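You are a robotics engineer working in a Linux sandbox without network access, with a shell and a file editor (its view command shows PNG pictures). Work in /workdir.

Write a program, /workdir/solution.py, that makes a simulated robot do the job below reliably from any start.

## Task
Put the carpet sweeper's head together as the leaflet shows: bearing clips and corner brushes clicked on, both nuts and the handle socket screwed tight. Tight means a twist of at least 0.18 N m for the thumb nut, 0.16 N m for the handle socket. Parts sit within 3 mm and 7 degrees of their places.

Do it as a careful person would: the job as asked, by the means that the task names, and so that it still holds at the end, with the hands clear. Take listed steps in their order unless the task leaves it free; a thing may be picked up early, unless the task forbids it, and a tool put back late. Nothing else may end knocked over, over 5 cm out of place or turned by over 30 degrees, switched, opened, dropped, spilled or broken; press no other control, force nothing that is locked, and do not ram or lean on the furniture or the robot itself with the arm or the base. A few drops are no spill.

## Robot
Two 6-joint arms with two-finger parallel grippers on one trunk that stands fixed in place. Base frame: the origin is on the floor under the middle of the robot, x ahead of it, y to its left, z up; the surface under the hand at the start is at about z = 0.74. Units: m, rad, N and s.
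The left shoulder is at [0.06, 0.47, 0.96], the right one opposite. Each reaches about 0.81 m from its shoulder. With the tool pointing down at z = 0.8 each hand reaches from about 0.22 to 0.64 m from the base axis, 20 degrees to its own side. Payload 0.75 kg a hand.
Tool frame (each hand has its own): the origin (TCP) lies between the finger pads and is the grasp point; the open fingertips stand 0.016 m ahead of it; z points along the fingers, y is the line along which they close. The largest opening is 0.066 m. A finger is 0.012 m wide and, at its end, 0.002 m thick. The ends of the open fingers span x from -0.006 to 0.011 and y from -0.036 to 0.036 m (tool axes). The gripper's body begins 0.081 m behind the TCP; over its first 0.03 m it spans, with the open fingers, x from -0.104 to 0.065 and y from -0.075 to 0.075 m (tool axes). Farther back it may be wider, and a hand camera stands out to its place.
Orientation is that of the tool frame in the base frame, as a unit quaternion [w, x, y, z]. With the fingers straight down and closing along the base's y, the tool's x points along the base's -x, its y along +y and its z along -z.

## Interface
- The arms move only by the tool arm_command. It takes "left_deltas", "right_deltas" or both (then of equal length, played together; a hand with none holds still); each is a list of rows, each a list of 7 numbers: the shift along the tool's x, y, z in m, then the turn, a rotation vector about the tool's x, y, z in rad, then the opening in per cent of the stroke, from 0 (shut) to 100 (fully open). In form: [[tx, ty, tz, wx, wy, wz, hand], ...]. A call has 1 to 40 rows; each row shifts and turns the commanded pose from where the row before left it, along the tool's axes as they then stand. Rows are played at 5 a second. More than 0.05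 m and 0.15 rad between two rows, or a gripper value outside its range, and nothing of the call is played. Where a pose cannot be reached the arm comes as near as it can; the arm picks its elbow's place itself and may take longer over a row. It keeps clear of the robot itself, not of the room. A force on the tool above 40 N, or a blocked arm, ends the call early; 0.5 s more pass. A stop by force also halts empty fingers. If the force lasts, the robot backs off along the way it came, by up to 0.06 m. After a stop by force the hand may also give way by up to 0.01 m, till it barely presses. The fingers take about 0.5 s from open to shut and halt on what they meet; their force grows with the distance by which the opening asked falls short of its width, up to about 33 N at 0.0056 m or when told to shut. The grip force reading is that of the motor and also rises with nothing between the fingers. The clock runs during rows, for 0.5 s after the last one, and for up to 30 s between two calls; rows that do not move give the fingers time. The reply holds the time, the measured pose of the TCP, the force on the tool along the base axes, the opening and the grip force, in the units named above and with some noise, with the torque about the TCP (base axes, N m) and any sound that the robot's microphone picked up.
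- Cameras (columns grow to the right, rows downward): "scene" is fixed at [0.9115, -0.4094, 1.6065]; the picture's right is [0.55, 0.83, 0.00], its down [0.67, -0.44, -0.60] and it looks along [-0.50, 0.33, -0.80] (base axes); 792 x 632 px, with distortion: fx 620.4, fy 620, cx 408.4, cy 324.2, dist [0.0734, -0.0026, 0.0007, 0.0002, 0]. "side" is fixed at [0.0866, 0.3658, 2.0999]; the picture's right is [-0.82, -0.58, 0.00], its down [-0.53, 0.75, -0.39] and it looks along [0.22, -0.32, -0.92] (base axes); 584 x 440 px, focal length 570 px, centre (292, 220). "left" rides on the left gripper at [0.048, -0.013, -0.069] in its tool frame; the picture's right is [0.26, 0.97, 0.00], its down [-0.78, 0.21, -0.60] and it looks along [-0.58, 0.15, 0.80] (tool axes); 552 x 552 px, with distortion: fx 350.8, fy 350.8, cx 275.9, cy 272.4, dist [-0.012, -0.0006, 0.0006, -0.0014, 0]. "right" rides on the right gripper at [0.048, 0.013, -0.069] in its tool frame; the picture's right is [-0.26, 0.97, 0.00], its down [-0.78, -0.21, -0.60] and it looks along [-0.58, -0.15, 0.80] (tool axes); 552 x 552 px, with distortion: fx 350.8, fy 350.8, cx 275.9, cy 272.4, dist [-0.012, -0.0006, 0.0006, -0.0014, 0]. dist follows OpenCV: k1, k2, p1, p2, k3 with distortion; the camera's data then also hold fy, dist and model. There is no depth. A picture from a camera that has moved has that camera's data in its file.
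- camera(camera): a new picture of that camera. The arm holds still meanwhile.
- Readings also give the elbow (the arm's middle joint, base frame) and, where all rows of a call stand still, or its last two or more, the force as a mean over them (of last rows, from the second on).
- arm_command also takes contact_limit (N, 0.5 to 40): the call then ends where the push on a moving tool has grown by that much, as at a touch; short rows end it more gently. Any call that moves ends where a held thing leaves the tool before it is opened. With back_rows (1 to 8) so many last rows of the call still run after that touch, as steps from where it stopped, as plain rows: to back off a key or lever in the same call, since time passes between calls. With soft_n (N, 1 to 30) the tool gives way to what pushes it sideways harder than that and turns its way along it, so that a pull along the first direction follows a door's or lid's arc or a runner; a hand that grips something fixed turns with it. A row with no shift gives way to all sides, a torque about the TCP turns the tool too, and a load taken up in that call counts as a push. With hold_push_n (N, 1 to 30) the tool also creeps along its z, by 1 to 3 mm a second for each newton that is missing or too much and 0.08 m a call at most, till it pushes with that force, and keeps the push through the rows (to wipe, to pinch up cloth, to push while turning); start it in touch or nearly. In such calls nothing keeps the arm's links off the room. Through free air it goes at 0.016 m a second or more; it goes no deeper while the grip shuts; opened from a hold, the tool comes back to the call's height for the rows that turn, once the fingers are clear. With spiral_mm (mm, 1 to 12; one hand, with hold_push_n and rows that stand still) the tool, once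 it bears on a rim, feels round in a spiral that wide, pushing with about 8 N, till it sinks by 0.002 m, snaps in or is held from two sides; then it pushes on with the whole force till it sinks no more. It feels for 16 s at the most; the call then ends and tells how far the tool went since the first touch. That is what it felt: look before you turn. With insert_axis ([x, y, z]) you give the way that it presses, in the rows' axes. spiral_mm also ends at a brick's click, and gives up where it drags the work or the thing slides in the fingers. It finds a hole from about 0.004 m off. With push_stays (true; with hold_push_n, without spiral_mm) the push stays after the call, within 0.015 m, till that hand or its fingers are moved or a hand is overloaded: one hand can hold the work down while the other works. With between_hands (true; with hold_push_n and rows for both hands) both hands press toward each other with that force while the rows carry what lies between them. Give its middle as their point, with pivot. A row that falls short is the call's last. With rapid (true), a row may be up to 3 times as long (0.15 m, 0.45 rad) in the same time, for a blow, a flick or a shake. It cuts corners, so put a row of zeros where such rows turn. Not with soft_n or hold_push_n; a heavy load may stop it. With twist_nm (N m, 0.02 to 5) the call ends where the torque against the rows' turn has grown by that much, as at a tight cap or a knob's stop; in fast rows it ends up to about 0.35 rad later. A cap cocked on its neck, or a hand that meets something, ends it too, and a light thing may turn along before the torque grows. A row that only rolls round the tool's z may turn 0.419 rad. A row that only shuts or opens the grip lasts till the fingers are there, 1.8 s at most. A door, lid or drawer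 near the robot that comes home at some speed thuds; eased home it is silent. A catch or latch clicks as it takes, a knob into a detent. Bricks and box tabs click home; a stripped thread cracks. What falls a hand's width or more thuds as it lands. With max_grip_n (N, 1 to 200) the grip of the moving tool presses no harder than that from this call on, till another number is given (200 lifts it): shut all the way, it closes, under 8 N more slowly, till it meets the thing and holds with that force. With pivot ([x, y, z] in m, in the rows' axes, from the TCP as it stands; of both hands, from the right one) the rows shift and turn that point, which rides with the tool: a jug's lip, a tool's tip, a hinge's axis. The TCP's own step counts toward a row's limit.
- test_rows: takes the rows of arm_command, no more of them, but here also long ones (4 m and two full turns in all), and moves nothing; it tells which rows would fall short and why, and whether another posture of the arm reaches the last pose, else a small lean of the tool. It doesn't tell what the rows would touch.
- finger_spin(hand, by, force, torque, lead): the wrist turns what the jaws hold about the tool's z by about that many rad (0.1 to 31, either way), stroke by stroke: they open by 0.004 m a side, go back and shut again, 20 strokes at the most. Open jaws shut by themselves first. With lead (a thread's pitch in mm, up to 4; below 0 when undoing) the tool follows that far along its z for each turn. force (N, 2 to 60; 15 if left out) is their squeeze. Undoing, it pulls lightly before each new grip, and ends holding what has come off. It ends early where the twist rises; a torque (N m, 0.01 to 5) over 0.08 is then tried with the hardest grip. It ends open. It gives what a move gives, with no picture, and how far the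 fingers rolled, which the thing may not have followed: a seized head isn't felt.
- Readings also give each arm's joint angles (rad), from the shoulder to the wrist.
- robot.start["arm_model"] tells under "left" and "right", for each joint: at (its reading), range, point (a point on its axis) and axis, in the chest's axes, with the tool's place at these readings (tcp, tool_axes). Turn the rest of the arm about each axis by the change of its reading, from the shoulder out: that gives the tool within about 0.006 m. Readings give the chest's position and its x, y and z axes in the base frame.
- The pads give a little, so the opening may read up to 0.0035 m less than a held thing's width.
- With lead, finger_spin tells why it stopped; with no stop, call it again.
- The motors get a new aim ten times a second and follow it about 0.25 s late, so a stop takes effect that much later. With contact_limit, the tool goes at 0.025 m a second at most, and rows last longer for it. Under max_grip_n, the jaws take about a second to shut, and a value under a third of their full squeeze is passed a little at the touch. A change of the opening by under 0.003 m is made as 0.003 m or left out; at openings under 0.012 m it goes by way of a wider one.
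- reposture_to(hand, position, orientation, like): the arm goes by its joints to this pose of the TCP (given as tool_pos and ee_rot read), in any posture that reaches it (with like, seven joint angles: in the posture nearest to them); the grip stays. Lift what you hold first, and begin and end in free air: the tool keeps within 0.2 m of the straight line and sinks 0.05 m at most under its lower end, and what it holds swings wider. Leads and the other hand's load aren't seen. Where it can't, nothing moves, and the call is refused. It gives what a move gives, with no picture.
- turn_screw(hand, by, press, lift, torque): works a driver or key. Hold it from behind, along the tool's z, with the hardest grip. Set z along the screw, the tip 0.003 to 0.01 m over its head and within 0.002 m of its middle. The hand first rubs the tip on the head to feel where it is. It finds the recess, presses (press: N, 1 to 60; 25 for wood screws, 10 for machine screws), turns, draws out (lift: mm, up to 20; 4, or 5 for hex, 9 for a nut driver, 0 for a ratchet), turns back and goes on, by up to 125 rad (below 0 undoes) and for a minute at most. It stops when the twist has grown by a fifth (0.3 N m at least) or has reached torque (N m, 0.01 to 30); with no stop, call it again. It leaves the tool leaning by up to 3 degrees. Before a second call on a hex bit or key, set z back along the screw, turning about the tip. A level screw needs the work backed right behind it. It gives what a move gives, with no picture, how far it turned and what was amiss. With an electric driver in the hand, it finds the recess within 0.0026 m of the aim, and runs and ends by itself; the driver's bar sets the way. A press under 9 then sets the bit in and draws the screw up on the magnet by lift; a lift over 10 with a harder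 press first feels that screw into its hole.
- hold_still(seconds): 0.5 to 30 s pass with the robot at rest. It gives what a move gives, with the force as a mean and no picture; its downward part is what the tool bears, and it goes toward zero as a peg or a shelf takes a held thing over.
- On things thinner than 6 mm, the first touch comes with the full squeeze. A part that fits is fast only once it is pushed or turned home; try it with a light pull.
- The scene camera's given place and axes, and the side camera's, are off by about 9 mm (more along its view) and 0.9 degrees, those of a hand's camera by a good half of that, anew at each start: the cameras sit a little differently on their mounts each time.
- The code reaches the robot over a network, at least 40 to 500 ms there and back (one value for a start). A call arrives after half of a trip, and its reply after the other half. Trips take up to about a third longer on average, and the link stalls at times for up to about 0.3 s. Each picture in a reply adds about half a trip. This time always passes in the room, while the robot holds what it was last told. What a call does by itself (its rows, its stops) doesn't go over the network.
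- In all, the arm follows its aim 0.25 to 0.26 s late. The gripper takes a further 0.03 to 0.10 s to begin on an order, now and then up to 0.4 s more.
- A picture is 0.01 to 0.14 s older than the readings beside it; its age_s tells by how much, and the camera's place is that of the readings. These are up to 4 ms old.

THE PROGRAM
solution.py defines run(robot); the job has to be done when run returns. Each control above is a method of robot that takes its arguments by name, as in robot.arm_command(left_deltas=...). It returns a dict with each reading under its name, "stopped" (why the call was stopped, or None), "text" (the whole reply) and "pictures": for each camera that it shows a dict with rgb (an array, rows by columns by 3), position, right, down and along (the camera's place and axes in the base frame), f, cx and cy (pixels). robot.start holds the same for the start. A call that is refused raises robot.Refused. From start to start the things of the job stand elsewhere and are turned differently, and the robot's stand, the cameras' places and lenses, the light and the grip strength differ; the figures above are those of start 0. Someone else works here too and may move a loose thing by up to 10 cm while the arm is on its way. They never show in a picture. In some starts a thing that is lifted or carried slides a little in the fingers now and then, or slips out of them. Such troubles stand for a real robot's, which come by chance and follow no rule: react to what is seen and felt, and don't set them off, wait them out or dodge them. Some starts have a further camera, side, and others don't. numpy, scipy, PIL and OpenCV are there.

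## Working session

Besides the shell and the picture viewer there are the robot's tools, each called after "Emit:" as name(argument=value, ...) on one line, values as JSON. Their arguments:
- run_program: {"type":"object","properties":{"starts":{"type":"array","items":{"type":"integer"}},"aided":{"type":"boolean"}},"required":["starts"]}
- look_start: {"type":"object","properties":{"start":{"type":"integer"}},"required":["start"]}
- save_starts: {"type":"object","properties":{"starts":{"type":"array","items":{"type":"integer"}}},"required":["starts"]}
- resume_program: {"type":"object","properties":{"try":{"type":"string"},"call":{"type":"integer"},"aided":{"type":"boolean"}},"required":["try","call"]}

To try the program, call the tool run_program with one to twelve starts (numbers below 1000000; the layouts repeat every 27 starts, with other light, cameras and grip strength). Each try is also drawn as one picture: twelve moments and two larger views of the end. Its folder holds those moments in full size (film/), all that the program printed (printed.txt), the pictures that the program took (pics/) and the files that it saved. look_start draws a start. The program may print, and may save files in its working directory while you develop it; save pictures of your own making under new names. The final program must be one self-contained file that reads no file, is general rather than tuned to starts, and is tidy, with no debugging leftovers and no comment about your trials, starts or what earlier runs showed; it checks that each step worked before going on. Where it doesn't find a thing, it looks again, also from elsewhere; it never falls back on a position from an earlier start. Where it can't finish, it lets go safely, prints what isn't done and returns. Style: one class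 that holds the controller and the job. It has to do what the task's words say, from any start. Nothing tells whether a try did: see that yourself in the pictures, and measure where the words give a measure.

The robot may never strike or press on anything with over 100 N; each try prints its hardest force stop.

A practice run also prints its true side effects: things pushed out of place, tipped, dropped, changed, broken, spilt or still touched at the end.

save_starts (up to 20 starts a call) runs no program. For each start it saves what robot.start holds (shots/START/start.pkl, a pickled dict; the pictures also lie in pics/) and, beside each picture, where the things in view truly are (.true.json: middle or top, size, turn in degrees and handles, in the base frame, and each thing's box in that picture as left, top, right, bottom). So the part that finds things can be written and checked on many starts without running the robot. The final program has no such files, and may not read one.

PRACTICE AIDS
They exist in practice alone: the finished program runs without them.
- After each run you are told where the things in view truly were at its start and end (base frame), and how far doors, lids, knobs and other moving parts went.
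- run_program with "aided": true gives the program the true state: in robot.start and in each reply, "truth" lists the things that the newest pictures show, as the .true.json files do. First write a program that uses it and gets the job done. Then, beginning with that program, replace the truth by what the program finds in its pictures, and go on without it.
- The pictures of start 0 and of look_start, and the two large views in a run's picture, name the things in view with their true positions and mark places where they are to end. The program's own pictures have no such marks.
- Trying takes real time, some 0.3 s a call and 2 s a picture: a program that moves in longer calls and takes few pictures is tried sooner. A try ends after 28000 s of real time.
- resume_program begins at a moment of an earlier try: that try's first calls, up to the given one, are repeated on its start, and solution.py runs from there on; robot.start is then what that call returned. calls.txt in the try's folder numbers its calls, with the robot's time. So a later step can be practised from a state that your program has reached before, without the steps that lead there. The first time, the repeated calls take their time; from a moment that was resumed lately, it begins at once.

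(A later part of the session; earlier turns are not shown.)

```bash
cd /workdir; cat src/belief.py src/sight.py
```

```text
from shapes import *


class Arm(Body):
    """A tool frame. It truly lies off its reading by joint offsets, by sag and by a small rest."""

    REST = spread(0.0006, 0.003)
    DOUBT = block_diag(np.diag([0.03] * 6 + [0.003, 0.005, 0.015, 0.015]) ** 2, REST)

    def __init__(self, hand, base, q):
        super().__init__(hand, None, base)
        self.q, self.error = q, np.zeros(16)
        self.correct(0)

    def bent(self, q):
        """The true joint angles at the readings q."""
        return q + self.error[:6] + np.pad(self.error[6:10] * loads(self.kind, q)[1:5], 1)

    def correct(self, change):
        self.error += change
        self.local = fk(self.kind, self.bent(self.q)) @ step_of(self.error[10:])

    def effect(self):
        J = np.kron(np.eye(2), self.local[:3, :3].T) @ jacobian(self.kind, self.bent(self.q))
        return np.hstack([J, (J * loads(self.kind, self.q))[:, 1:5], np.eye(6)])

    def angles(self, T):
        """The readings at which the tool truly stands at T; NaN if there are none."""
        q = ik(self.kind, inv(self.parent.T) @ T @ inv(step_of(self.error[10:])))
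        return 2 * q - self.bent(q - self.error[:6]) - self.error[:6]


class Belief:
    """A Kalman filter over the unknowns of all bodies."""

    def __init__(self):
        self.at, self.P = {}, np.zeros((0, 0))

    def reset(self, body, doubt):
        """Takes the body's pose on its parent as known only so well, whatever was known before."""
        if body not in self.at:
            self.at[body] = slice(len(self.P), len(self.P) + len(doubt))
            self.P = np.pad(self.P, (0, len(doubt)))
        k = self.at[body]
        self.P[k] = self.P[:, k] = 0
        self.P[k, k] = doubt
        return body

    def loosen(self, body, doubt):
        self.P[self.at[body], self.at[body]] += doubt

    def jacobian(self, body, seen_from=None):
        """How the body's pose, as seen from another body, depends on the unknowns."""
        J = carried(body.local) @ self.jacobian(body.parent) if body.parent else np.zeros((6, len(self.P)))
        if body in self.at:
            J[:, self.at[body]] += body.effect()
        return J - carried(inv(seen_from.T) @ body.T) @ self.jacobian(seen_from) if seen_from else J

    def attach(self, body, parent):
        """From now on the body rides on this parent."""
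        J, k = self.jacobian(body, parent), self.at[body]
        self.P[k] = J @ self.P
        self.P[:, k] = self.P @ J.T
        body.local, body.parent = inv(parent.T) @ body.T if parent else body.T, parent

    def move(self, arm, q):
        """The arm stands at new readings; the farther it went, the less of its small rest still holds."""
        kept = math.exp(-np.linalg.norm(q - arm.q) / 0.5)
        k = slice(self.at[arm].stop - 6, self.at[arm].stop)
        self.P[k] *= kept
        self.P[:, k] *= kept
        self.P[k, k] += (1 - kept ** 2) * arm.REST
        arm.q = q
        arm.error[10:] *= kept
        arm.correct(0)

    def update(self, J, before, step, after):
        """A fit has moved the pose with the Jacobian J by step, and its doubt from before to after."""
        gain = self.P @ J.T @ np.linalg.inv(before)
        change = gain @ step
        self.P -= gain @ (before - after) @ gain.T
        self.P = (self.P + self.P.T) / 2
        for body, k in self.at.items():
            body.correct(change[k])

    def measure(self, J, step, noise):
        """The pose with the Jacobian J was measured to lie a step away."""
        before = J @ self.P @ J.T + noise
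        self.update(J, before, step, before * 0)
from scipy.spatial.transform import Rotation
from belief import *
from vision import *
from models import *
from detect import *

HANDS = ('right', 'left')
LENS = {hand: pose([0.0478, s * 0.0128, -0.0692], rot(rotvec(np.array(
    [[-s * 0.2557, 0.9667, 0], [-0.776, -s * 0.205, -0.5966], [-0.5766, -s * 0.1535, 0.8025]]).T)))
    for hand, s in zip(HANDS, (1, -1))}


class Sight:
    def __init__(self, robot):
        self.robot, self.reply, self.belief = robot, robot.start, Belief()
        self.focus, self.missed_at, self.anywhere, self.anyhow = None, None, False, False
        self.tint, self.astray = dict.fromkeys(HANDS), set(HANDS)
        self.rng = np.random.default_rng(0)
        reset = self.belief.reset
        self.board = Body('board', np.eye(4), shape=SHAPES['board'])
        place = pose([-0.56, 0.025, -0.748])
        vague = spread([0.07, 0.07, 0.006], [0.003, 0.003, 0.05])
        self.base = reset(Body('base', place), carried(place) @ vague @ carried(place).T)
        self.room = Body('room', np.eye(4), shape=SHAPES['room'])
        self.platform = Body('platform', np.eye(4), self.base, SHAPES['platform'])
        self.frame = reset(Body('frame', np.eye(4), shape=SHAPES['frame']), spread([7e-4, 7e-4, 2e-4], [0.001, 0.001, 0.005]))
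        self.arm, self.lens, self.palm, self.fingers = {}, {}, {}, {}
        self.parts = [reset(Part(name), spread(0.1, 1)) for name, kind in KINDS.items() for _ in kind.seats]
        for hand in HANDS:
            arm = self.arm[hand] = reset(Arm(hand, self.base, ik(hand, self.measured(hand))), Arm.DOUBT)
            self.lens[hand] = reset(Body('lens', LENS[hand], arm), spread([0.0035, 0.0035, 0.006], 0.006))
            self.palm[hand] = Body('palm', np.eye(4), arm, SHAPES['palm'])
            self.fingers[hand] = [Body('finger', np.eye(4), arm, SHAPES[side]) for side in BOTH]
        self.take(robot.start)

    def measured(self, hand):
        return pose(self.reply[hand + '_tool_pos'], quat_matrix(self.reply[hand + '_ee_rot']))

    def listen(self, reply):
        """Counts the clicks that the part in focus makes."""
        if self.focus:
            self.focus.clicks += sum(reply['text'].partition('heard:')[2].count(sound) for sound in ('snap', 'click'))
        return reply

    def take(self, reply):
        """Takes in the readings of a reply."""
        self.reply = self.listen(reply)
        for hand in HANDS:
            self.belief.move(self.arm[hand], ik(hand, self.measured(hand)))
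            for finger, side in zip(self.fingers[hand], BOTH):
                finger.local = pose([0, side * reply[hand + '_width'] / 2, 0])
        return reply

    def bodies(self):
        hands = [body for hand in HANDS for body in (*self.fingers[hand], self.palm[hand])]
        return [self.board, self.frame, *(part for part in self.parts if part.known), *hands, self.room, self.platform]

    def picture(self, hand):
        return View(self.listen(self.robot.camera(camera=hand))['pictures'][hand], self.lens[hand], self.tint[hand])

    def standing_parts(self):
        return [part for part in self.parts if part.known and part.parent not in self.arm.values()]

    def scene(self):
        """The board and all that stands on it as one body, and the other bodies."""
        things = [self.board, self.frame, *self.standing_parts()]
        return Body('scene', np.eye(4), shape=Group(things)), [body for body in self.bodies() if body not in things]

    def align(self, view, body, least=0.3, slack=None, loose=None):
        """Corrects the belief by the body's edges, if enough of them are found; gives their share.

        With slack, the body (or else the loose one) may have been moved by about that much, if that fits clearly better.
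        """
        J, others = self.belief.jacobian(body, view.lens), [b for b in self.bodies() if b is not body]
        before = J @ self.belief.P @ J.T + spread(1.5e-4, 0.001)
        step, after, support = view.fit(body, others, before)
        if slack is not None and support is not None:
            share = J[:, self.belief.at[loose or body]]
            wider = before + share @ slack @ share.T
            moved = view.fit(body, others, wider)
            if (moved[2] or 0) > max(support + (0.12 if loose else 0.04), least):
                self.belief.loosen(loose or body, slack)
                before, (step, after, support) = wider, moved
        if support is not None and support > least:
            self.belief.update(J, before, step, after)
        return support

    def find_lens(self, view, hand):
        """Finds how the camera sits on its mount from the outline of the fingers."""
        shifts = np.mgrid[-12:12.1:1.5, -12:12.1:1.5, -18:18.1:3].reshape(3, -1).T / 1000
        grey, score = cv2.GaussianBlur(view.hue[..., 2], (0, 0), 1.5), 0
        for finger in self.fingers[hand]:
            edges = Edges(view, finger.shape, finger.T, self.fingers[hand], most=60)
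            out = edges.normal * np.diff((edges.sides() != DARK) * 1.0, axis=0).T
            uv = view.pixels(edges.X - shifts[:, None])
            score += np.clip(sample(grey, uv + 4 * out) - sample(grey, uv - 4 * out), -0.2, 0.4).sum(1)
        J = self.belief.jacobian(view.lens, self.arm[hand])[:3]
        self.belief.measure(J, shifts[score.argmax()], np.diag([0.002, 0.002, 0.003]) ** 2)
        for finger in self.fingers[hand]:
            self.align(view, finger)

    def guess_board(self, view, hand, doubt):
        """The step, within a doubt, by which the board agrees best with the colours of its mat and of the frame."""
        uv = view.grid(14)
        uv = uv[np.isinf(view.cast(self.fingers[hand], view.rays(uv))[0])]
        like = np.exp(likeness(sample(view.hue, uv)[:, None], np.arange(12)))
        shares = np.full((3, 12), 0.02)
        shares[0, [TABLE, DARK, MAT]], shares[1, MAT], shares[2, [DARK, MAT]] = (0.6, 0.2, 0.003), 0.8, (0.7, 0.1)
        worth = np.log(like @ shares.T / like.sum(1, keepdims=True) + 0.01)
        centre, width, rays, eye = np.zeros(6), 2 * doubt, view.rays(uv), view.T[:3, 3]
        for count in (1500, 600) + (300,) * 8:
            steps = self.rng.multivariate_normal(centre, width, count)
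            R = Rotation.from_rotvec(steps[:, 3:]).as_matrix()
            d, e = rays @ R, (eye - steps[:, None, :3]) @ R
            mat, top = (np.abs(e[..., :2] + d[..., :2] * (z - e[..., 2:]) / np.minimum(d[..., 2:], -0.01) - [x, 0])
                        for x, z in ((-0.06, 0), (0, 0.025)))
            area = np.where((top < (0.098, 0.107)).all(2), 2, (mat < (0.18, 0.44)).all(2))
            score = worth[np.arange(len(uv)), area].sum(1) / 6 - ((steps @ np.linalg.inv(doubt)) * steps).sum(1) / 2
            best = steps[np.argsort(-score)[:40]]
            centre, width = best.mean(0), 1.3 * np.cov(best.T) + 0.1 * width
        return centre

    def find_board(self, view, hand, least, landmark):
        """Searches a view widely for the scene. If it and a landmark in it agree better than least, the arm is placed anew."""
        J, arm, (scene, others) = self.belief.jacobian(self.board, view.lens), self.arm[hand], self.scene()
        play = J[:, self.belief.at[arm]] @ arm.DOUBT @ J[:, self.belief.at[arm]].T
        doubt = J @ self.belief.P @ J.T + play

        def fit(T):
            for slack in (play / 2 + spread(0.004, 0.01), spread(0.003, 0.015)):
                step, left, support = view.fit(Body('', T, shape=scene.shape), others, slack)
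                T = T @ step_of(step)
            rest = [Body('', T, shape=scene.shape), *others]
            if Edges(view, landmark, T, rest).count < 100:
                return 0, T, None
            firm = np.linalg.inv(left) - np.linalg.inv(slack) + np.eye(6)
            return min(support or 0, view.fit(Body('', T, shape=landmark), rest, spread(0.001, 0.005))[2] or 0), T, firm

        steps = [self.guess_board(view, hand, doubt), np.zeros(6), *self.rng.multivariate_normal(np.zeros(6), doubt, 8)]
        support, T, firm = max((fit(step_of(step)) for step in steps), key=lambda found: found[0])
        if support > least:
            self.belief.loosen(arm, arm.DOUBT / 4)
            self.belief.loosen(self.base, self.shove())
            camera, noise = inv(T) @ view.T, np.linalg.inv(firm) + spread(0.002, 0.005)
            for _ in range(2):
                self.belief.measure(self.belief.jacobian(self.board, view.lens), gap(np.eye(4), view.T @ inv(camera)), noise)
        return support > least

    def orient(self, hand):
        """Takes a picture with a hand of which little is known, and finds from the frame where the hand stands."""
        self.tint[hand] = None
        view = self.picture(hand)
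        self.find_lens(view, hand)
        if self.find_board(view, hand, 0.45, self.frame.shape):
            self.align(view, self.board)
            self.align(view, self.frame)
            self.tint[hand] = view.tint
            self.astray.discard(hand)

    def place(self, view, hand):
        """Whether the view agrees with where the hand is thought to stand, if need be after a search."""
        scene, others = self.scene()
        if Edges(view, scene.shape, scene.T, others).count < 60 or (self.align(view, scene, 1) or 0) > 0.55:
            return True
        agreement = self.align(view, scene, 0.5, self.shove(), self.base) or 0
        return agreement > 0.5 or self.find_board(view, hand, max(0.5, agreement + 0.08), Group([self.board, self.frame])) or agreement > 0.38

    def shove(self):
        """By how much the base may seem to have moved when the board was pushed."""
        return carried(self.base.T) @ spread([0.003, 0.003, 5e-4], [0.001, 0.001, 0.008]) @ carried(self.base.T).T

    def see(self, hand):
        """Takes a picture and corrects the belief by all that it shows."""
        view = self.picture(hand)
        if self.reply[hand + '_width'] > 0.02:
            for finger in self.fingers[hand]:
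                self.align(view, finger, 0.45)
        view.placed = self.place(view, hand)
        self.astray = self.astray - {hand} if view.placed else self.astray | {hand}
        if view.placed:
            if (self.align(view, self.board, 0.6) or 1) <= 0.6:
                self.align(view, self.board, 0.4, self.shove(), self.base)
            self.align(view, self.frame, 0.4)
        for part in sorted((part for part in self.parts if part.known), key=lambda part: -part.shape.radius):
            self.belief.loosen(part, spread(5e-5, 5e-4))
            self.track(view, part)
        return view

    def track(self, view, part):
        """Follows a part in a view. The socket's seams tell which way round it lies."""
        slack = None
        if part.parent in self.arm.values():
            slack = carried(part.local) @ spread([0.003, 2e-4, 0.003], [0.01, 0.12, 0.01]) @ carried(part.local).T
        elif part.threaded:
            slack = spread([3e-4, 3e-4, 0.003], 0.002, part.T)
        elif part is self.focus:
            slack = spread([0.003, 0.003, 0.001], [0.03, 0.03, 0.08], part.T)
        before, part.support = part.support, self.align(view, part, 0.4 if part.parent else 0.48, slack)
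        if part.parent in self.arm.values() and (part.support or 1) < max((before or 0) - 0.1, 0.5):
            self.swivel(view, part, slack)
        if (part.support or 0) > 0.48 and not part.parent:
            self.settle(part)
            if part.kind == 'socket':
                turned = part.T @ pose(R=rx(np.pi))
                part.sense += view.seams(part.T) - view.seams(turned)
                if part.sense < 0:
                    part.local, part.sense = turned, -part.sense
                    self.belief.reset(part, spread(0.001, 0.02))

    def swivel(self, view, part, slack):
        """Looks whether a held part has swung round between the fingers."""
        pinch, others = pose([0.003, 0, 0.012]), [body for body in self.bodies() if body is not part]
        turned = [pinch @ pose(R=ry(angle)) @ inv(pinch) @ part.local for angle in (-0.7, -0.35, 0.35, 0.7)]
        fits = [view.fit(Body('', local, part.parent, part.shape), others, slack) for local in turned]
        (step, _, support), local = max(zip(fits, turned), key=lambda pair: pair[0][2] or 0)
        if (support or 0) > max(part.support + 0.08, 0.5):
            part.local = local @ step_of(step)
            self.belief.reset(part, slack / 4 + spread(1e-4, 0.001))
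            part.support = self.align(view, part, 0.4)

    def settle(self, part):
        """A part that seems to lie about flat on the mat or on the table does lie flat there."""
        flat = lying_flat(part.kind, part.T, 0.0025)
        if flat is not None:
            rows = np.kron(np.eye(2), flat[:3, :3])[2:5]
            self.belief.measure(rows @ self.belief.jacobian(part), rows @ gap(part.T, flat), np.diag([2e-4, 0.004, 0.004]) ** 2)

    def adopt(self, part, T, view, doubt=0.002):
        """Takes the part to lie at T, where the view shows it."""
        if part.kind == 'roller':
            T = T @ pose(R=ry(math.atan2(T[2, 0], T[2, 2])))
        part.parent, part.local, part.known, part.sense = None, T, True, 0.0
        self.belief.reset(part, spread(doubt, min(25, 1 / part.shape.radius) * doubt))
        self.settle(part)
        self.track(view, part)

    def choose(self, pool, lost, least=0.75):
        """Gives each lost part the best of the pool's poses that no other part takes up."""
        chosen = {}
        for grade, kind, T in sorted(pool, key=lambda entry: -entry[0]):
            part = next((part for part in lost if part.kind == kind and part not in chosen), None)
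            body = Body(kind, T, shape=SHAPES[kind])
            taken = [other for _, other in chosen.values()] + [other for other in self.parts if other.known]
            if part and grade > least and not any(body.overlaps(other) for other in taken):
                chosen[part] = grade, body
        return chosen

    def within(self, P):
        """Whether points are over the table where parts are laid out; once one was not there, anywhere over it."""
        x, y, _ = np.moveaxis(apply(inv(self.room.T), P), -1, 0)
        far, left = (np.where(np.abs(y) > 0.27, 0.3, 0.2), 0.66) if self.anywhere else (0.132, 0.46)
        return (x > -0.29) & (x < far) & (y > -0.66) & (y < left) | (on_mat(P) > -0.01)

    def stock(self, view, pool, lost):
        """Adds to the pool where the view may show the lost parts, the large ones first."""
        for large in (True, False):
            kinds = {part.kind for part in lost if (part.shape.radius > 0.04 or part.kind == 'wheel') == large}
            if kinds:
                found = [body for _, body in self.choose(pool, lost).values() if body.kind not in kinds and not large]
                search = Search(view, self.bodies() + found, self.anyhow)
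                for kind in sorted(kinds):
                    for cradle in (T for T in KINDS[kind].cradles if view.shows(view.project(T[:3, 3]))):
                        grade, T = search.grade(kind, cradle)
                        if grade > 0.7 + 0.16 * search.fallen and math.dist(T[:3, 3], cradle[:3, 3]) < 0.005:
                            pool.append((grade + 0.3, kind, cradle))
                    for seat in (T for T in KINDS[kind].seats if search.fallen and view.shows(view.project(T[:3, 3]))):
                        for height in (0, KINDS[kind].entry / 2):
                            grade, T = search.grade(kind, pose([0, 0, height]) @ self.frame.T @ seat)
                            pool.append((grade, kind, T))
                    if self.anywhere or KINDS[kind].stands:
                        pool += [(grade, kind, T) for grade, T in search.find(kind, self.within)]
```

```bash
cd /workdir; cat src/models.py src/vision.py
```

```text
from shapes import *


def mirrored(solids, *axes):
    """The solids together with their mirror images along each of the axes."""
    for k in axes:
        solids = solids + [(corners * np.where(np.arange(3) == k, -1, 1), *rest) for corners, *rest in solids]
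    return solids


def frame_solids():
    inner, outer = (70, 73.1), (97, 100)

    def wall(x0, x1, y, bevel):
        side = (x0, 24), (x1, 24), (x0, 32.8), (x1, 32.8), (x0 + 2.1, 34.9), (x1 - bevel, 34.9)
        return solid([(x, v, z) for x, z in side for v in y], DARK)

    quarter = [wall(35.4, 72, inner, 0), wall(35.4, 72, outer, 0), wall(3.4, 28.6, inner, 2.1),
               box((22.1, 24.1), (64, 70), (11.5, 34.9), DARK), box((29, 31), (64, 70), (11.5, 34.9), DARK)]
    end = [box((72.1, 88), (-100, 100), (10, 34.9), DARK), box((22.5, 72.1), (-70, 70), (10, 11.6), DARK),
           box((88, 91.8), (-103.8, 103.8), (12, 23.9), DARK),
           cylinder(2, (34.9, 60.8), 6.9, DARK, (80, 0)), cylinder(2, (60.8, 95.8), 2.9, STEEL, (80, 0))]
    side = [box((-72.1, 72.1), inner, (10, 24), DARK), box((-72.1, 72.1), outer, (10, 24), DARK),
            wall(-28.6, 28.6, outer, 2.1), box((-88, 88), (100, 103.8), (12, 23.9), DARK),
            box((-86.9, -73.1), (100, 134), (10, 14.8), DARK), cylinder(2, (14.8, 26), 2.8, STEEL, (-80, 127))]
    return mirrored(quarter, 0, 1) + mirrored(end, 0) + mirrored(side, 1)


def board_solids():
    solids = [box((-240, 120), (-440, 440), (-0.4, 0), MAT), box((-240, 120), (-440, 440), (-8, -0.4), WOOD)]
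    solids += mirrored([box((93, 101), (-84, 84), (0, 15.8), WOOD)], 0)
    solids += mirrored([box((-65, 65), (105, 113), (0, 15.8), WOOD)], 1)
    for s in BOTH:
        solids += [box((-44, -16), (y + s * 11.5, y + s * 15.5), (0, 28), WOOD) for y in (-220, -278, -336, -394)]
        solids += [box((46, 74), (-310 + s * 69.5, -310 + s * 73.5), (0, 28), WOOD),
                   box((-165, -125), (-60 + s * 45, -60 + s * 55), (0, 9.8), WOOD)]
        solids += [box((x + t * 2, x + t * 12), (160 + s * 58, 160 + s * 68), (0, 18), WOOD)
                   for x in (-145, -205) for t in BOTH]
    return solids


def pan_solids():
    levels = (17, 66.4, -21), (19, 68.5, 9)
    side = solid([(x - t, s * y, z) for x, y, z in levels for t in (0, 2.5) for s in BOTH], BLUE)
    end = solid([(s * x, y - t, z) for x, y, z in levels for t in (0, 2.5) for s in BOTH], BLUE)
    middle = [box((-17, 17), (-66.4, 66.4), (-23, -21), BLUE), box((-15, 15), (-5.8, 5.8), (-21, 23), BLUE)]
    return middle + mirrored([side], 0) + mirrored([end], 1)


def clip_solids():
    leg = solid([(x, y, z) for x in (4.9, 11) for y, z in ((2, -6.7), (4.4, -6.7), (3.8, -14), (4.4, -14))], YELLOW)
    return [box((-11, 11), (-4.4, 4.4), (-6.7, 14), YELLOW)] + mirrored([leg], 0, 1)


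def wheel_solids():
    return [hull(cylinder(1, (-7, 7), 21, DARK), cylinder(1, (-5, 5), 23, DARK)), cylinder(1, (-7.3, 7.3), 16, STEEL),
            cylinder(1, (-11.1, 11.1), 5.3, STEEL), cylinder(1, (-14.5, 14.5), 2.9, STEEL)]


def finger_solids(side):
    tip = [(x, side * y, z) for x, z in ((8.6, 16), (-1.35, 15.1)) for y in (0, 1.5)]
    waist = [(x, side * y, z) for x, z in ((18.2, -34), (-19.6, -34.9)) for y in (5, 23.9)]
    root = [(x, side * y, z) for x, z in ((27, -47), (30, -55), (26, -64), (-30, -58), (-27, -66)) for y in (6, 27)]
    return [solid(tip + waist, DARK), solid(waist + root, DARK, False),
            box((-25, 24), (side * 3, side * 27), (-82, -60), DARK, False)]


SHAPES = {name: Shape(solids) for name, solids in {
    'board': board_solids(),
    'frame': frame_solids(),
    'roller': [cylinder(1, (-62.3, 62.3), 9, ANY, sharp=False), cylinder(1, (-80, 80), 2.9, STEEL),
               cylinder(1, (-61, 61), 19.8, BRISTLE, sharp=False)] + mirrored([cylinder(1, (78.1, 92), 7.7, DARK)], 1),
    'clip': clip_solids(),
    'wheel': wheel_solids(),
    'pan': pan_solids(),
    'comb': [box((-3.5, 3.5), (-69, 69), (5, 20), GREY), box((-1.5, 1.5), (-57, 57), (-14, 5), ANY, False)]
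            + mirrored([box((-1.5, 1.5), (57, 69), (-20, 5), GREY)], 1),
    'brush': [hull(cylinder(2, (-5, 9.3), 9, CREAM), cylinder(2, (-5, 11), 7.8, CREAM)), cylinder(2, (-11, -5), 17, BRISTLE, sharp=False)],
    'hood': [box((-92.3, 92.3), (-104.3, 104.3), (-24.5, 12), RED), box((-92.6, 92.6), (-17, 17), (12, 24.5), RED)]
            + mirrored([cylinder(2, (24, 24.7), 4, ANY, (80, 0))], 0),
    'yoke': [box((-12, 12), (-92, 92), (-17, -9.3), STEEL), cylinder(2, (-9.3, 2.7), 10.9, STEEL),
             cylinder(2, (2.7, 17), 3.1, STEEL)] + mirrored([cylinder(2, (-10, -9.1), 3.8, ANY, (0, 80))], 1),
    'nut': [cylinder(2, (-3, 6.8), 13, BRASS), cylinder(2, (-7, -3), 8, BRASS), cylinder(2, (-7.1, 7), 2.9, ANY)],
    'socket': [cylinder(2, (-40, 40), 12.2, DARK), cylinder(2, (-40.2, 0), 4.3, ANY), cylinder(2, (0, 40.2), 8.7, ANY)],
    'palm': [box((-27, 27), (-75, 75), (-112, -81), DARK, False), box((36, 68), (-28, 28), (-100, -62), DARK, False),
             solid([(x, y, z) for x, z in ((-27, -112), (-90, -85), (-111, -125), (-70, -148), (-27, -135)) for y in (-25, 25)], DARK, False),
             box((-30, 30), (-33, 33), (-225, -112), DARK, False)],
    -1: finger_solids(-1),
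    1: finger_solids(1),
}.items()}
SHAPES['room'] = Shape([box((-266, 450), (-665, 665), (-40, -8), TABLE, False), box((-280, -266), (-665, 665), (-40, -8), WOOD, False),
                        solid([(x, y, z) for x, z in ((160, -8), (310, 270), (400, -8)) for y in (-250, 250)], ANY, False),
                        box((-40, 260), (515, 665), (-8, 50), ANY, False), box((-900, 450), (-700, -665), (-8, 900), ANY, False)], 0.03)
SHAPES['platform'] = Shape([box((-150, 185), (-650, 650), (765, 835), DARK, False)], 0.03)


def on_mat(P):
    """How far inside the mat's edge points lie, as seen from above."""
    board = SHAPES['board']
    return np.minimum(P - board.low, board.high - P)[..., :2].min(-1)


def grips(width, yaw, leans, depths, points=((0, 0, 0),), middle=3.6, cost=0.0):
    """Ways to hold a part, each as the tool's pose in the part's axes, the width held and a cost.

    The fingers close along the part's y turned by yaw, lean about that line by up to so many degrees
    and reach one of the depths beyond one of the points, which lies at this middle along the tool's x.
    The first depth and point are the best.
    """
    turns = [rz(math.radians(yaw)) @ ry(math.radians(180 + lean)) for lean in range(-min(leans, 165), leans + 1, 15)]
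    return [(pose((point + R @ [-middle, 0, depth - 16]) / 1000, R), width / 1000, cost + 0.12 * i + math.dist(point, points[0]) / 200)
            for R in turns for i, depth in enumerate(depths) for point in points]


class Kind:
    """What is known of a kind of part; lengths are given in mm and angles in degrees.

    colour: the one to look for. fold: in how many turns about its z it is the same.
    rests: how it may lie on a flat top, as its tilts about x and y and the turn about the vertical after which
    it looks the same; it may be put down in the first so many (stands) of these ways, if need be to tip over from there.
    seats and cradles: where such parts belong and where they wait. entry: how far above its seat it first meets the rest.
    lean: how far the hand may lean at the seat. rolls: turns about its y after which it is the same, too.
    """

    def __init__(self, colour, fold, rests, stands, seats, entry, lean, holds, cradles=(), rolls=(0,)):
        self.colour, self.stands, self.entry, self.lean = colour, stands, entry / 1000, math.radians(lean)
        self.turns = np.array([pose(R=rz(2 * np.pi * i / fold) @ ry(math.radians(roll))) for roll in rolls for i in range(fold)])
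        self.rests = [(rx(math.radians(x)) @ ry(math.radians(y)), period) for x, y, period in rests]
        self.seats, self.cradles = ([pose(np.array(p[:3]) / 1000, rz(math.radians(sum(p[3:])))) for p in ps] for ps in (seats, cradles))
        self.grips, self.widths, self.costs = map(np.array, zip(*holds))


KINDS = {
    'roller': Kind(BRISTLE, 2, [(0, 0, 180)], 0, [(0, 0, 27.5)], 10.5, 30, grips(40, 90, 45, (5,)), [(60, -310, 25)]),
    'clip': Kind(YELLOW, 2, [(90, 0, 360), (0, 0, 180), (180, 0, 180), (0, 90, 360)], 2, [(0, 71.5, 41.6), (0, -71.5, 41.6)],
                 7.5, 45, grips(22, 90, 180, (6, 2.5, -0.5), [(0, 0, 5)]) + grips(8.8, 0, 135, (4,), [(0, 0, 5)], cost=4)),
    'wheel': Kind(DARK, 2, [(0, 0, 180), (68, 0, 360), (35, 0, 360)], 0, [(x, y, 27) for y in (85, -85) for x in (32, -32)], 13.5, 30,
                  grips(14.6, 0, 0, (-10.5,)) + grips(46, 90, 90, (4, 1), cost=4),
                  [(-30.5, y, 25) for y in (-220, -278, -336, -394)], range(0, 360, 15)),
    'pan': Kind(BLUE, 2, [(0, 0, 180), (0, 94, 360)], 1, [(51.5, 0, 34.6), (-51.5, 0, 34.6)], 23.5, 30,
                grips(11.6, 0, 60, (6,), [(0, 0, 14)])),
    'comb': Kind(GREY, 2, [(0, 0, 180), (0, 87, 360)], 0, [(26.5, 0, 37.8), (-26.5, 0, 37.8)], 17.2, 30,
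                 grips(7, 90, 30, (4,), [(0, y, 15) for y in (0, 22, -22)]), [(-145, 160, 22.7), (-205, 160, 22.7)]),
    'brush': Kind(CREAM, 24, [(0, 0, 0), (45, 0, 360), (120, 0, 360), (180, 0, 0)], 3, [(-80, 127, 25.8), (-80, -127, 25.8)],
                  11.5, 15, grips(18, 0, 90, (5, 2), [(0, 0, 4)]) + grips(36, 0, 180, (3,), [(0, 0, -8)], cost=4)),
    'hood': Kind(RED, 2, [(0, 0, 180)], 1, [(0, 0, 51.5)], 35, 45, grips(34, 0, 45, (4, 1.5), [(0, 0, 18)])),
    'yoke': Kind(STEEL, 2, [(0, 0, 180), (0, 108, 360)], 1, [(0, 0, 93, 90)], 19.8, 15,
                 grips(24, 90, 30, (3,), [(0, 0, -12.5)]), [(-145, -60, 27)]),
    'nut': Kind(BRASS, 24, [(0, 0, 0), (90, 0, 360), (40, 0, 360), (180, 0, 0)], 2, [(80, 0, 90.7), (-80, 0, 90.7)], 12.1, 0,
                grips(26, 0, 180, (3.5,), [(0, 0, 2)], 0)),
    'socket': Kind(DARK, 24, [(90, 0, 360), (0, 0, 0), (180, 0, 0)], 2, [(0, 0, 135.7)], 14.3, 0,
                   grips(24.4, 0, 135, (8,), [(0, 0, z) for z in (15, 28, 0)], 0)),
}


class Part(Body):
    """A part of the sweeper. It is known while its place is, and done once it sits where it belongs."""

    def __init__(self, kind):
        super().__init__(kind, np.eye(4), shape=SHAPES[kind])
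        self.known = self.done = False
        self.support, self.threaded, self.sense, self.clicks = None, None, 0.0, 0
import numpy as np
import cv2
from shapes import *

# For each colour: the logarithms of red over green, of blue over green and of the brightness; then their spreads.
PALETTE = np.array([
    [-0.13, -0.15, 4.55, 0.025, 0.025, 0.30], [0.09, -0.25, 4.95, 0.025, 0.06, 0.30],
    [0.04, -0.08, 3.85, 0.04, 0.06, 0.45], [0.26, -0.47, 4.30, 0.05, 0.11, 0.40],
    [0.28, -1.30, 4.75, 0.05, 0.40, 0.33], [-0.42, 0.26, 4.20, 0.18, 0.11, 0.35],
    [1.00, -0.27, 4.35, 0.27, 0.09, 0.36], [0.04, -0.18, 4.75, 0.05, 0.11, 0.46],
    [0.08, -0.22, 4.90, 0.035, 0.09, 0.45], [0.28, -1.05, 4.60, 0.07, 0.28, 0.50],
    [0.02, -0.09, 4.55, 0.03, 0.05, 0.35], [0.10, -0.25, 4.40, 0.25, 0.35, 0.60],
    [0.04, -0.12, 3.75, 0.05, 0.07, 0.40], [0.10, -0.60, 5.35, 0.09, 0.20, 0.15]], np.float32)


def sample(image, uv):
    flat = uv.reshape(-1, uv.shape[-2], 2).astype(np.float32)
    found = cv2.remap(image, flat, None, cv2.INTER_LINEAR, borderMode=cv2.BORDER_REPLICATE)
    return found.reshape(uv.shape[:-1] + image.shape[2:])


def likeness(hue, colour):
    """Log likelihood of picture values under a colour."""
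    centre, width = PALETTE[colour, :3], PALETTE[colour, 3:]
    return -3 * np.log1p((((hue - centre) / width) ** 2).sum(-1) / 3) - np.log(width).sum(-1)


class View:
    """A picture, and the body of the camera that took it. The mat tells its tint, near the one known so far."""

    def __init__(self, picture, lens, tint=None):
        self.lens, self.placed = lens, False
        self.f = np.array([picture['f'], picture.get('fy', picture['f'])])
        self.c = np.array([picture['cx'], picture['cy']])
        self.dist = np.array(picture.get('dist', [0] * 5), float)
        self.rgb = np.asarray(picture['rgb'])
        self.size = np.array(self.rgb.shape[1::-1])
        self.tone = cv2.GaussianBlur(self.rgb.astype(np.float32), (0, 0), 0.7) + 8
        red, green, blue = cv2.split(self.tone)
        self.hue = np.log(cv2.merge([red / green, blue / green, (red + green + blue) / 3]))
        off, self.tint = self.hue[::6, ::6].reshape(-1, 3) - PALETTE[MAT, :3], np.zeros(3) if tint is None else tint
        for width in (0.08, 0.06, 0.04, 0.04) if tint is None else (0.04,) * 4:
            w = np.exp(-0.5 * (((off - self.tint) / [width, width, 0.3]) ** 2).sum(1))
            self.tint = (w @ off + 30 * self.tint) / (w.sum() + 30)
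        self.hue -= self.tint.astype(np.float32)

    @property
    def T(self):
        return self.lens.T

    def pixels(self, X):
        """Pixels of points given in the camera's axes."""
        p = X[..., :2] / np.maximum(X[..., 2:], 1e-3)
        x, y = p[..., 0], p[..., 1]
        r2 = np.minimum(x * x + y * y, 4)
        k1, k2, p1, p2 = self.dist[:4]
        bend = np.stack([2 * p1 * x * y + p2 * (r2 + 2 * x * x), p1 * (r2 + 2 * y * y) + 2 * p2 * x * y], -1)
        return (p * (1 + k1 * r2 + k2 * r2 * r2)[..., None] + bend * (r2 < 4)[..., None]) * self.f + self.c

    def project(self, P):
        return self.pixels(apply(inv(self.T), P))

    def rays(self, uv):
        """Directions through pixels, in the board's axes."""
        X = np.ones((len(uv), 3))
        X[:, :2] = (uv - self.c) / self.f
        for _ in range(2):
            X[:, :2] += (uv - self.pixels(X)) / self.f
        return X @ self.T[:3, :3].T

    def grid(self, step):
        return np.mgrid[step // 2:self.size[1]:step, step // 2:self.size[0]:step][::-1].reshape(2, -1).T.astype(float)

    def shows(self, uv):
        return np.all((uv > 3) & (uv < self.size - 4), axis=-1)

    def cast(self, bodies, rays, shrink=0.0):
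        """Depth and colour of what each ray meets first."""
        return first_hits([(body.T, body.shape) for body in bodies], self.T[:3, 3], rays, shrink)

    def seams(self, T):
        """How clearly the two fine seams of the socket show where they would if it lay at T."""
        eye = apply(inv(T), self.T[:3, 3])
        turn, z = np.meshgrid(math.atan2(eye[1], eye[0]) + np.linspace(-0.7, 0.7, 15), np.add.outer([-24.3, 20.2], np.arange(-10, 11) / 4))
        points = np.stack([12.2 * np.cos(turn), 12.2 * np.sin(turn), z], -1) / 1000
        grey = sample(self.hue[..., 2], self.project(apply(T, points))).mean(1).reshape(2, -1)
        return np.clip((np.minimum(grey[:, :-8], grey[:, 8:]) - grey[:, 4:-4]).max(1), 0, 0.1).sum()

    def fit(self, body, others, doubt):
        """Lays a body's edges on the picture's: the step there, the doubt left and the share of edges found."""
        edges = Edges(self, body.shape, body.T, others)
        if edges.count < 12:
            return np.zeros(6), doubt, None
        swing = np.sqrt(np.percentile(((edges.slope @ doubt) * edges.slope).sum(1), 85))
        reach, firm, step = int(np.clip(2.5 * swing + 2, 3, 26)), np.linalg.inv(doubt), np.zeros(6)
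        starts = np.random.default_rng(0).multivariate_normal(step, doubt, 2 * reach - 5) * (np.arange(2 * reach - 5) > 0)[:, None]
        for reach in (reach, 3):
            if step.any():
                edges = Edges(self, body.shape, body.T @ step_of(step), others)
                if edges.count < 12:
                    return np.zeros(6), doubt, None
            edges.search(reach)
            change, left, support = edges.settle(starts, step, firm, max(reach / 5, 1.2))
            step, starts = gap(body.T, body.T @ step_of(step) @ step_of(change)), np.zeros((1, 6))
        return step, left, support


class Edges:
    """The edge points of a shape that a view should show, and the picture's edges near each."""

    def __init__(self, view, shape, T, others, most=450):
        M = inv(view.T) @ T
        k = shape.outline(inv(M)[:3, 3])
        X = apply(M, shape.point[k])
        uv = view.pixels(X)
        along = (view.pixels(X + 0.1 * shape.tangent[k] @ M[:3, :3].T) - uv) * 10
        share = np.minimum(np.linalg.norm(along, axis=1) / 2.5, 1) * (X[:, 2] > 0.015) * view.shows(uv)
        i = np.flatnonzero(np.arange(len(k)) * 0.618034 % 1 < share * min(1, 2 * most / (share.sum() + 1)))
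        scene = [Body('', T, shape=shape), *others]
        i = i[view.cast(scene, X[i] @ view.T[:3, :3].T, 1.5e-4)[0] > 1 - 6e-4 / X[i, 2]]
        self.view, self.scene, self.count = view, scene, len(i)
        X = self.X = X[i]
        self.uv, self.along = uv[i], unit(along[i])
        self.normal = self.along[:, ::-1] * [1, -1]
        g = self.normal * view.f / X[:, 2:]
        g = np.column_stack([g, -(g * X[:, :2]).sum(1) / X[:, 2]]) @ M[:3, :3]
        self.slope = np.hstack([g, np.cross(shape.point[k[i]], g)])

    def search(self, reach):
        """Finds the best edges of the picture within so many pixels of each point."""
        steps = np.arange(-reach - 2, reach + 3)
        line = self.uv[:, None] + steps[:, None] * self.normal[:, None]
        tones = [sample(self.view.tone, line + s * self.along[:, None]) for s in (-1.5, 0, 1.5)]
        tone = sum(tones) / 3
        rise = np.linalg.norm(tone[:, 2:] - tone[:, :-2], axis=2)
        before, here, after = rise[:, :-2], rise[:, 1:-1], rise[:, 2:]
        cross = np.linalg.norm(tones[2] - tones[0], axis=2)[:, 2:-2]
        strength = np.maximum((here - 0.7 * cross) / (tone[:, 2:-2].mean(2) + 14) - 0.03, 0)
        strength *= (here >= before) * (here > after) * self.view.shows(line[:, 2:-2]) / (strength + 0.15)
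        strength *= self._sense(sample(self.view.hue, line))
        offset = steps[2:-2] + 0.5 * (after - before) / np.maximum(2 * here - before - after, 1e-6)
        best = np.argsort(-strength, axis=1)[:, :2 + reach // 3]
        self.strength = np.take_along_axis(strength, best, 1)
        self.offset = np.clip(np.take_along_axis(offset, best, 1), -reach - 1, reach + 1)

    def sides(self):
        """The colours that should lie behind and ahead of each point."""
        rays = self.view.rays(np.vstack([self.uv + s * self.normal for s in (-1.5, 1.5)]))
        return self.view.cast(self.scene, rays)[1].reshape(2, -1)

    def _sense(self, hue):
        """How well the change of colour along each line suits the two sides of the edge. Only the mat's own rim is green."""
        a, b = self.sides()
        change = PALETTE[b, :3] - PALETTE[a, :3]
        weight = change / (PALETTE[a, 3:] ** 2 + PALETTE[b, 3:] ** 2)
        full = (weight * change).sum(1)[:, None]
        share = ((hue[:, 4:] - hue[:, :-4]) * weight[:, None]).sum(2) / (full + 1e-6)
        sense = np.where((full > 5) & (np.maximum(a, b) < ANY)[:, None], np.clip(0.2 + 2 * share, 0.05, 1), 1)
        rim = (np.minimum(a, b) == MAT) & np.isin(np.maximum(a, b), (TABLE, WOOD))
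        redness = np.where((a == MAT)[:, None], hue[:, :-4, 0], hue[:, 4:, 0])
        return np.where(rim[:, None], sense * np.clip(1 - redness / 0.06, 0.05, 1), sense)

    def settle(self, starts, behind, firm, blur):
        """Slides the shape from each start to the nearest edges, and gives the best outcome."""
        for sigma in np.geomspace(blur, 0.9, 7):
            miss = (starts @ self.slope.T)[..., None] - self.offset
            w = self.strength * np.exp(-0.5 * (miss / sigma) ** 2)
            total = w.sum(2)
            scale = 1 / (total + 0.12) / (4 * sigma ** 2)
            H = firm + (self.slope.T * (total * scale)[:, None]) @ self.slope
            pull = ((w * miss).sum(2) * scale) @ self.slope + (starts + behind) @ firm
            starts = starts - np.linalg.solve(H, pull[..., None])[..., 0]
        best = np.argmax(np.log(total + 0.12).sum(1) / 4 - (((starts + behind) @ firm) * (starts + behind)).sum(1) / 2)
        self.found = total[best] / (total[best] + 0.12)
        return starts[best], np.linalg.inv(H[best]), self.found.mean()
```

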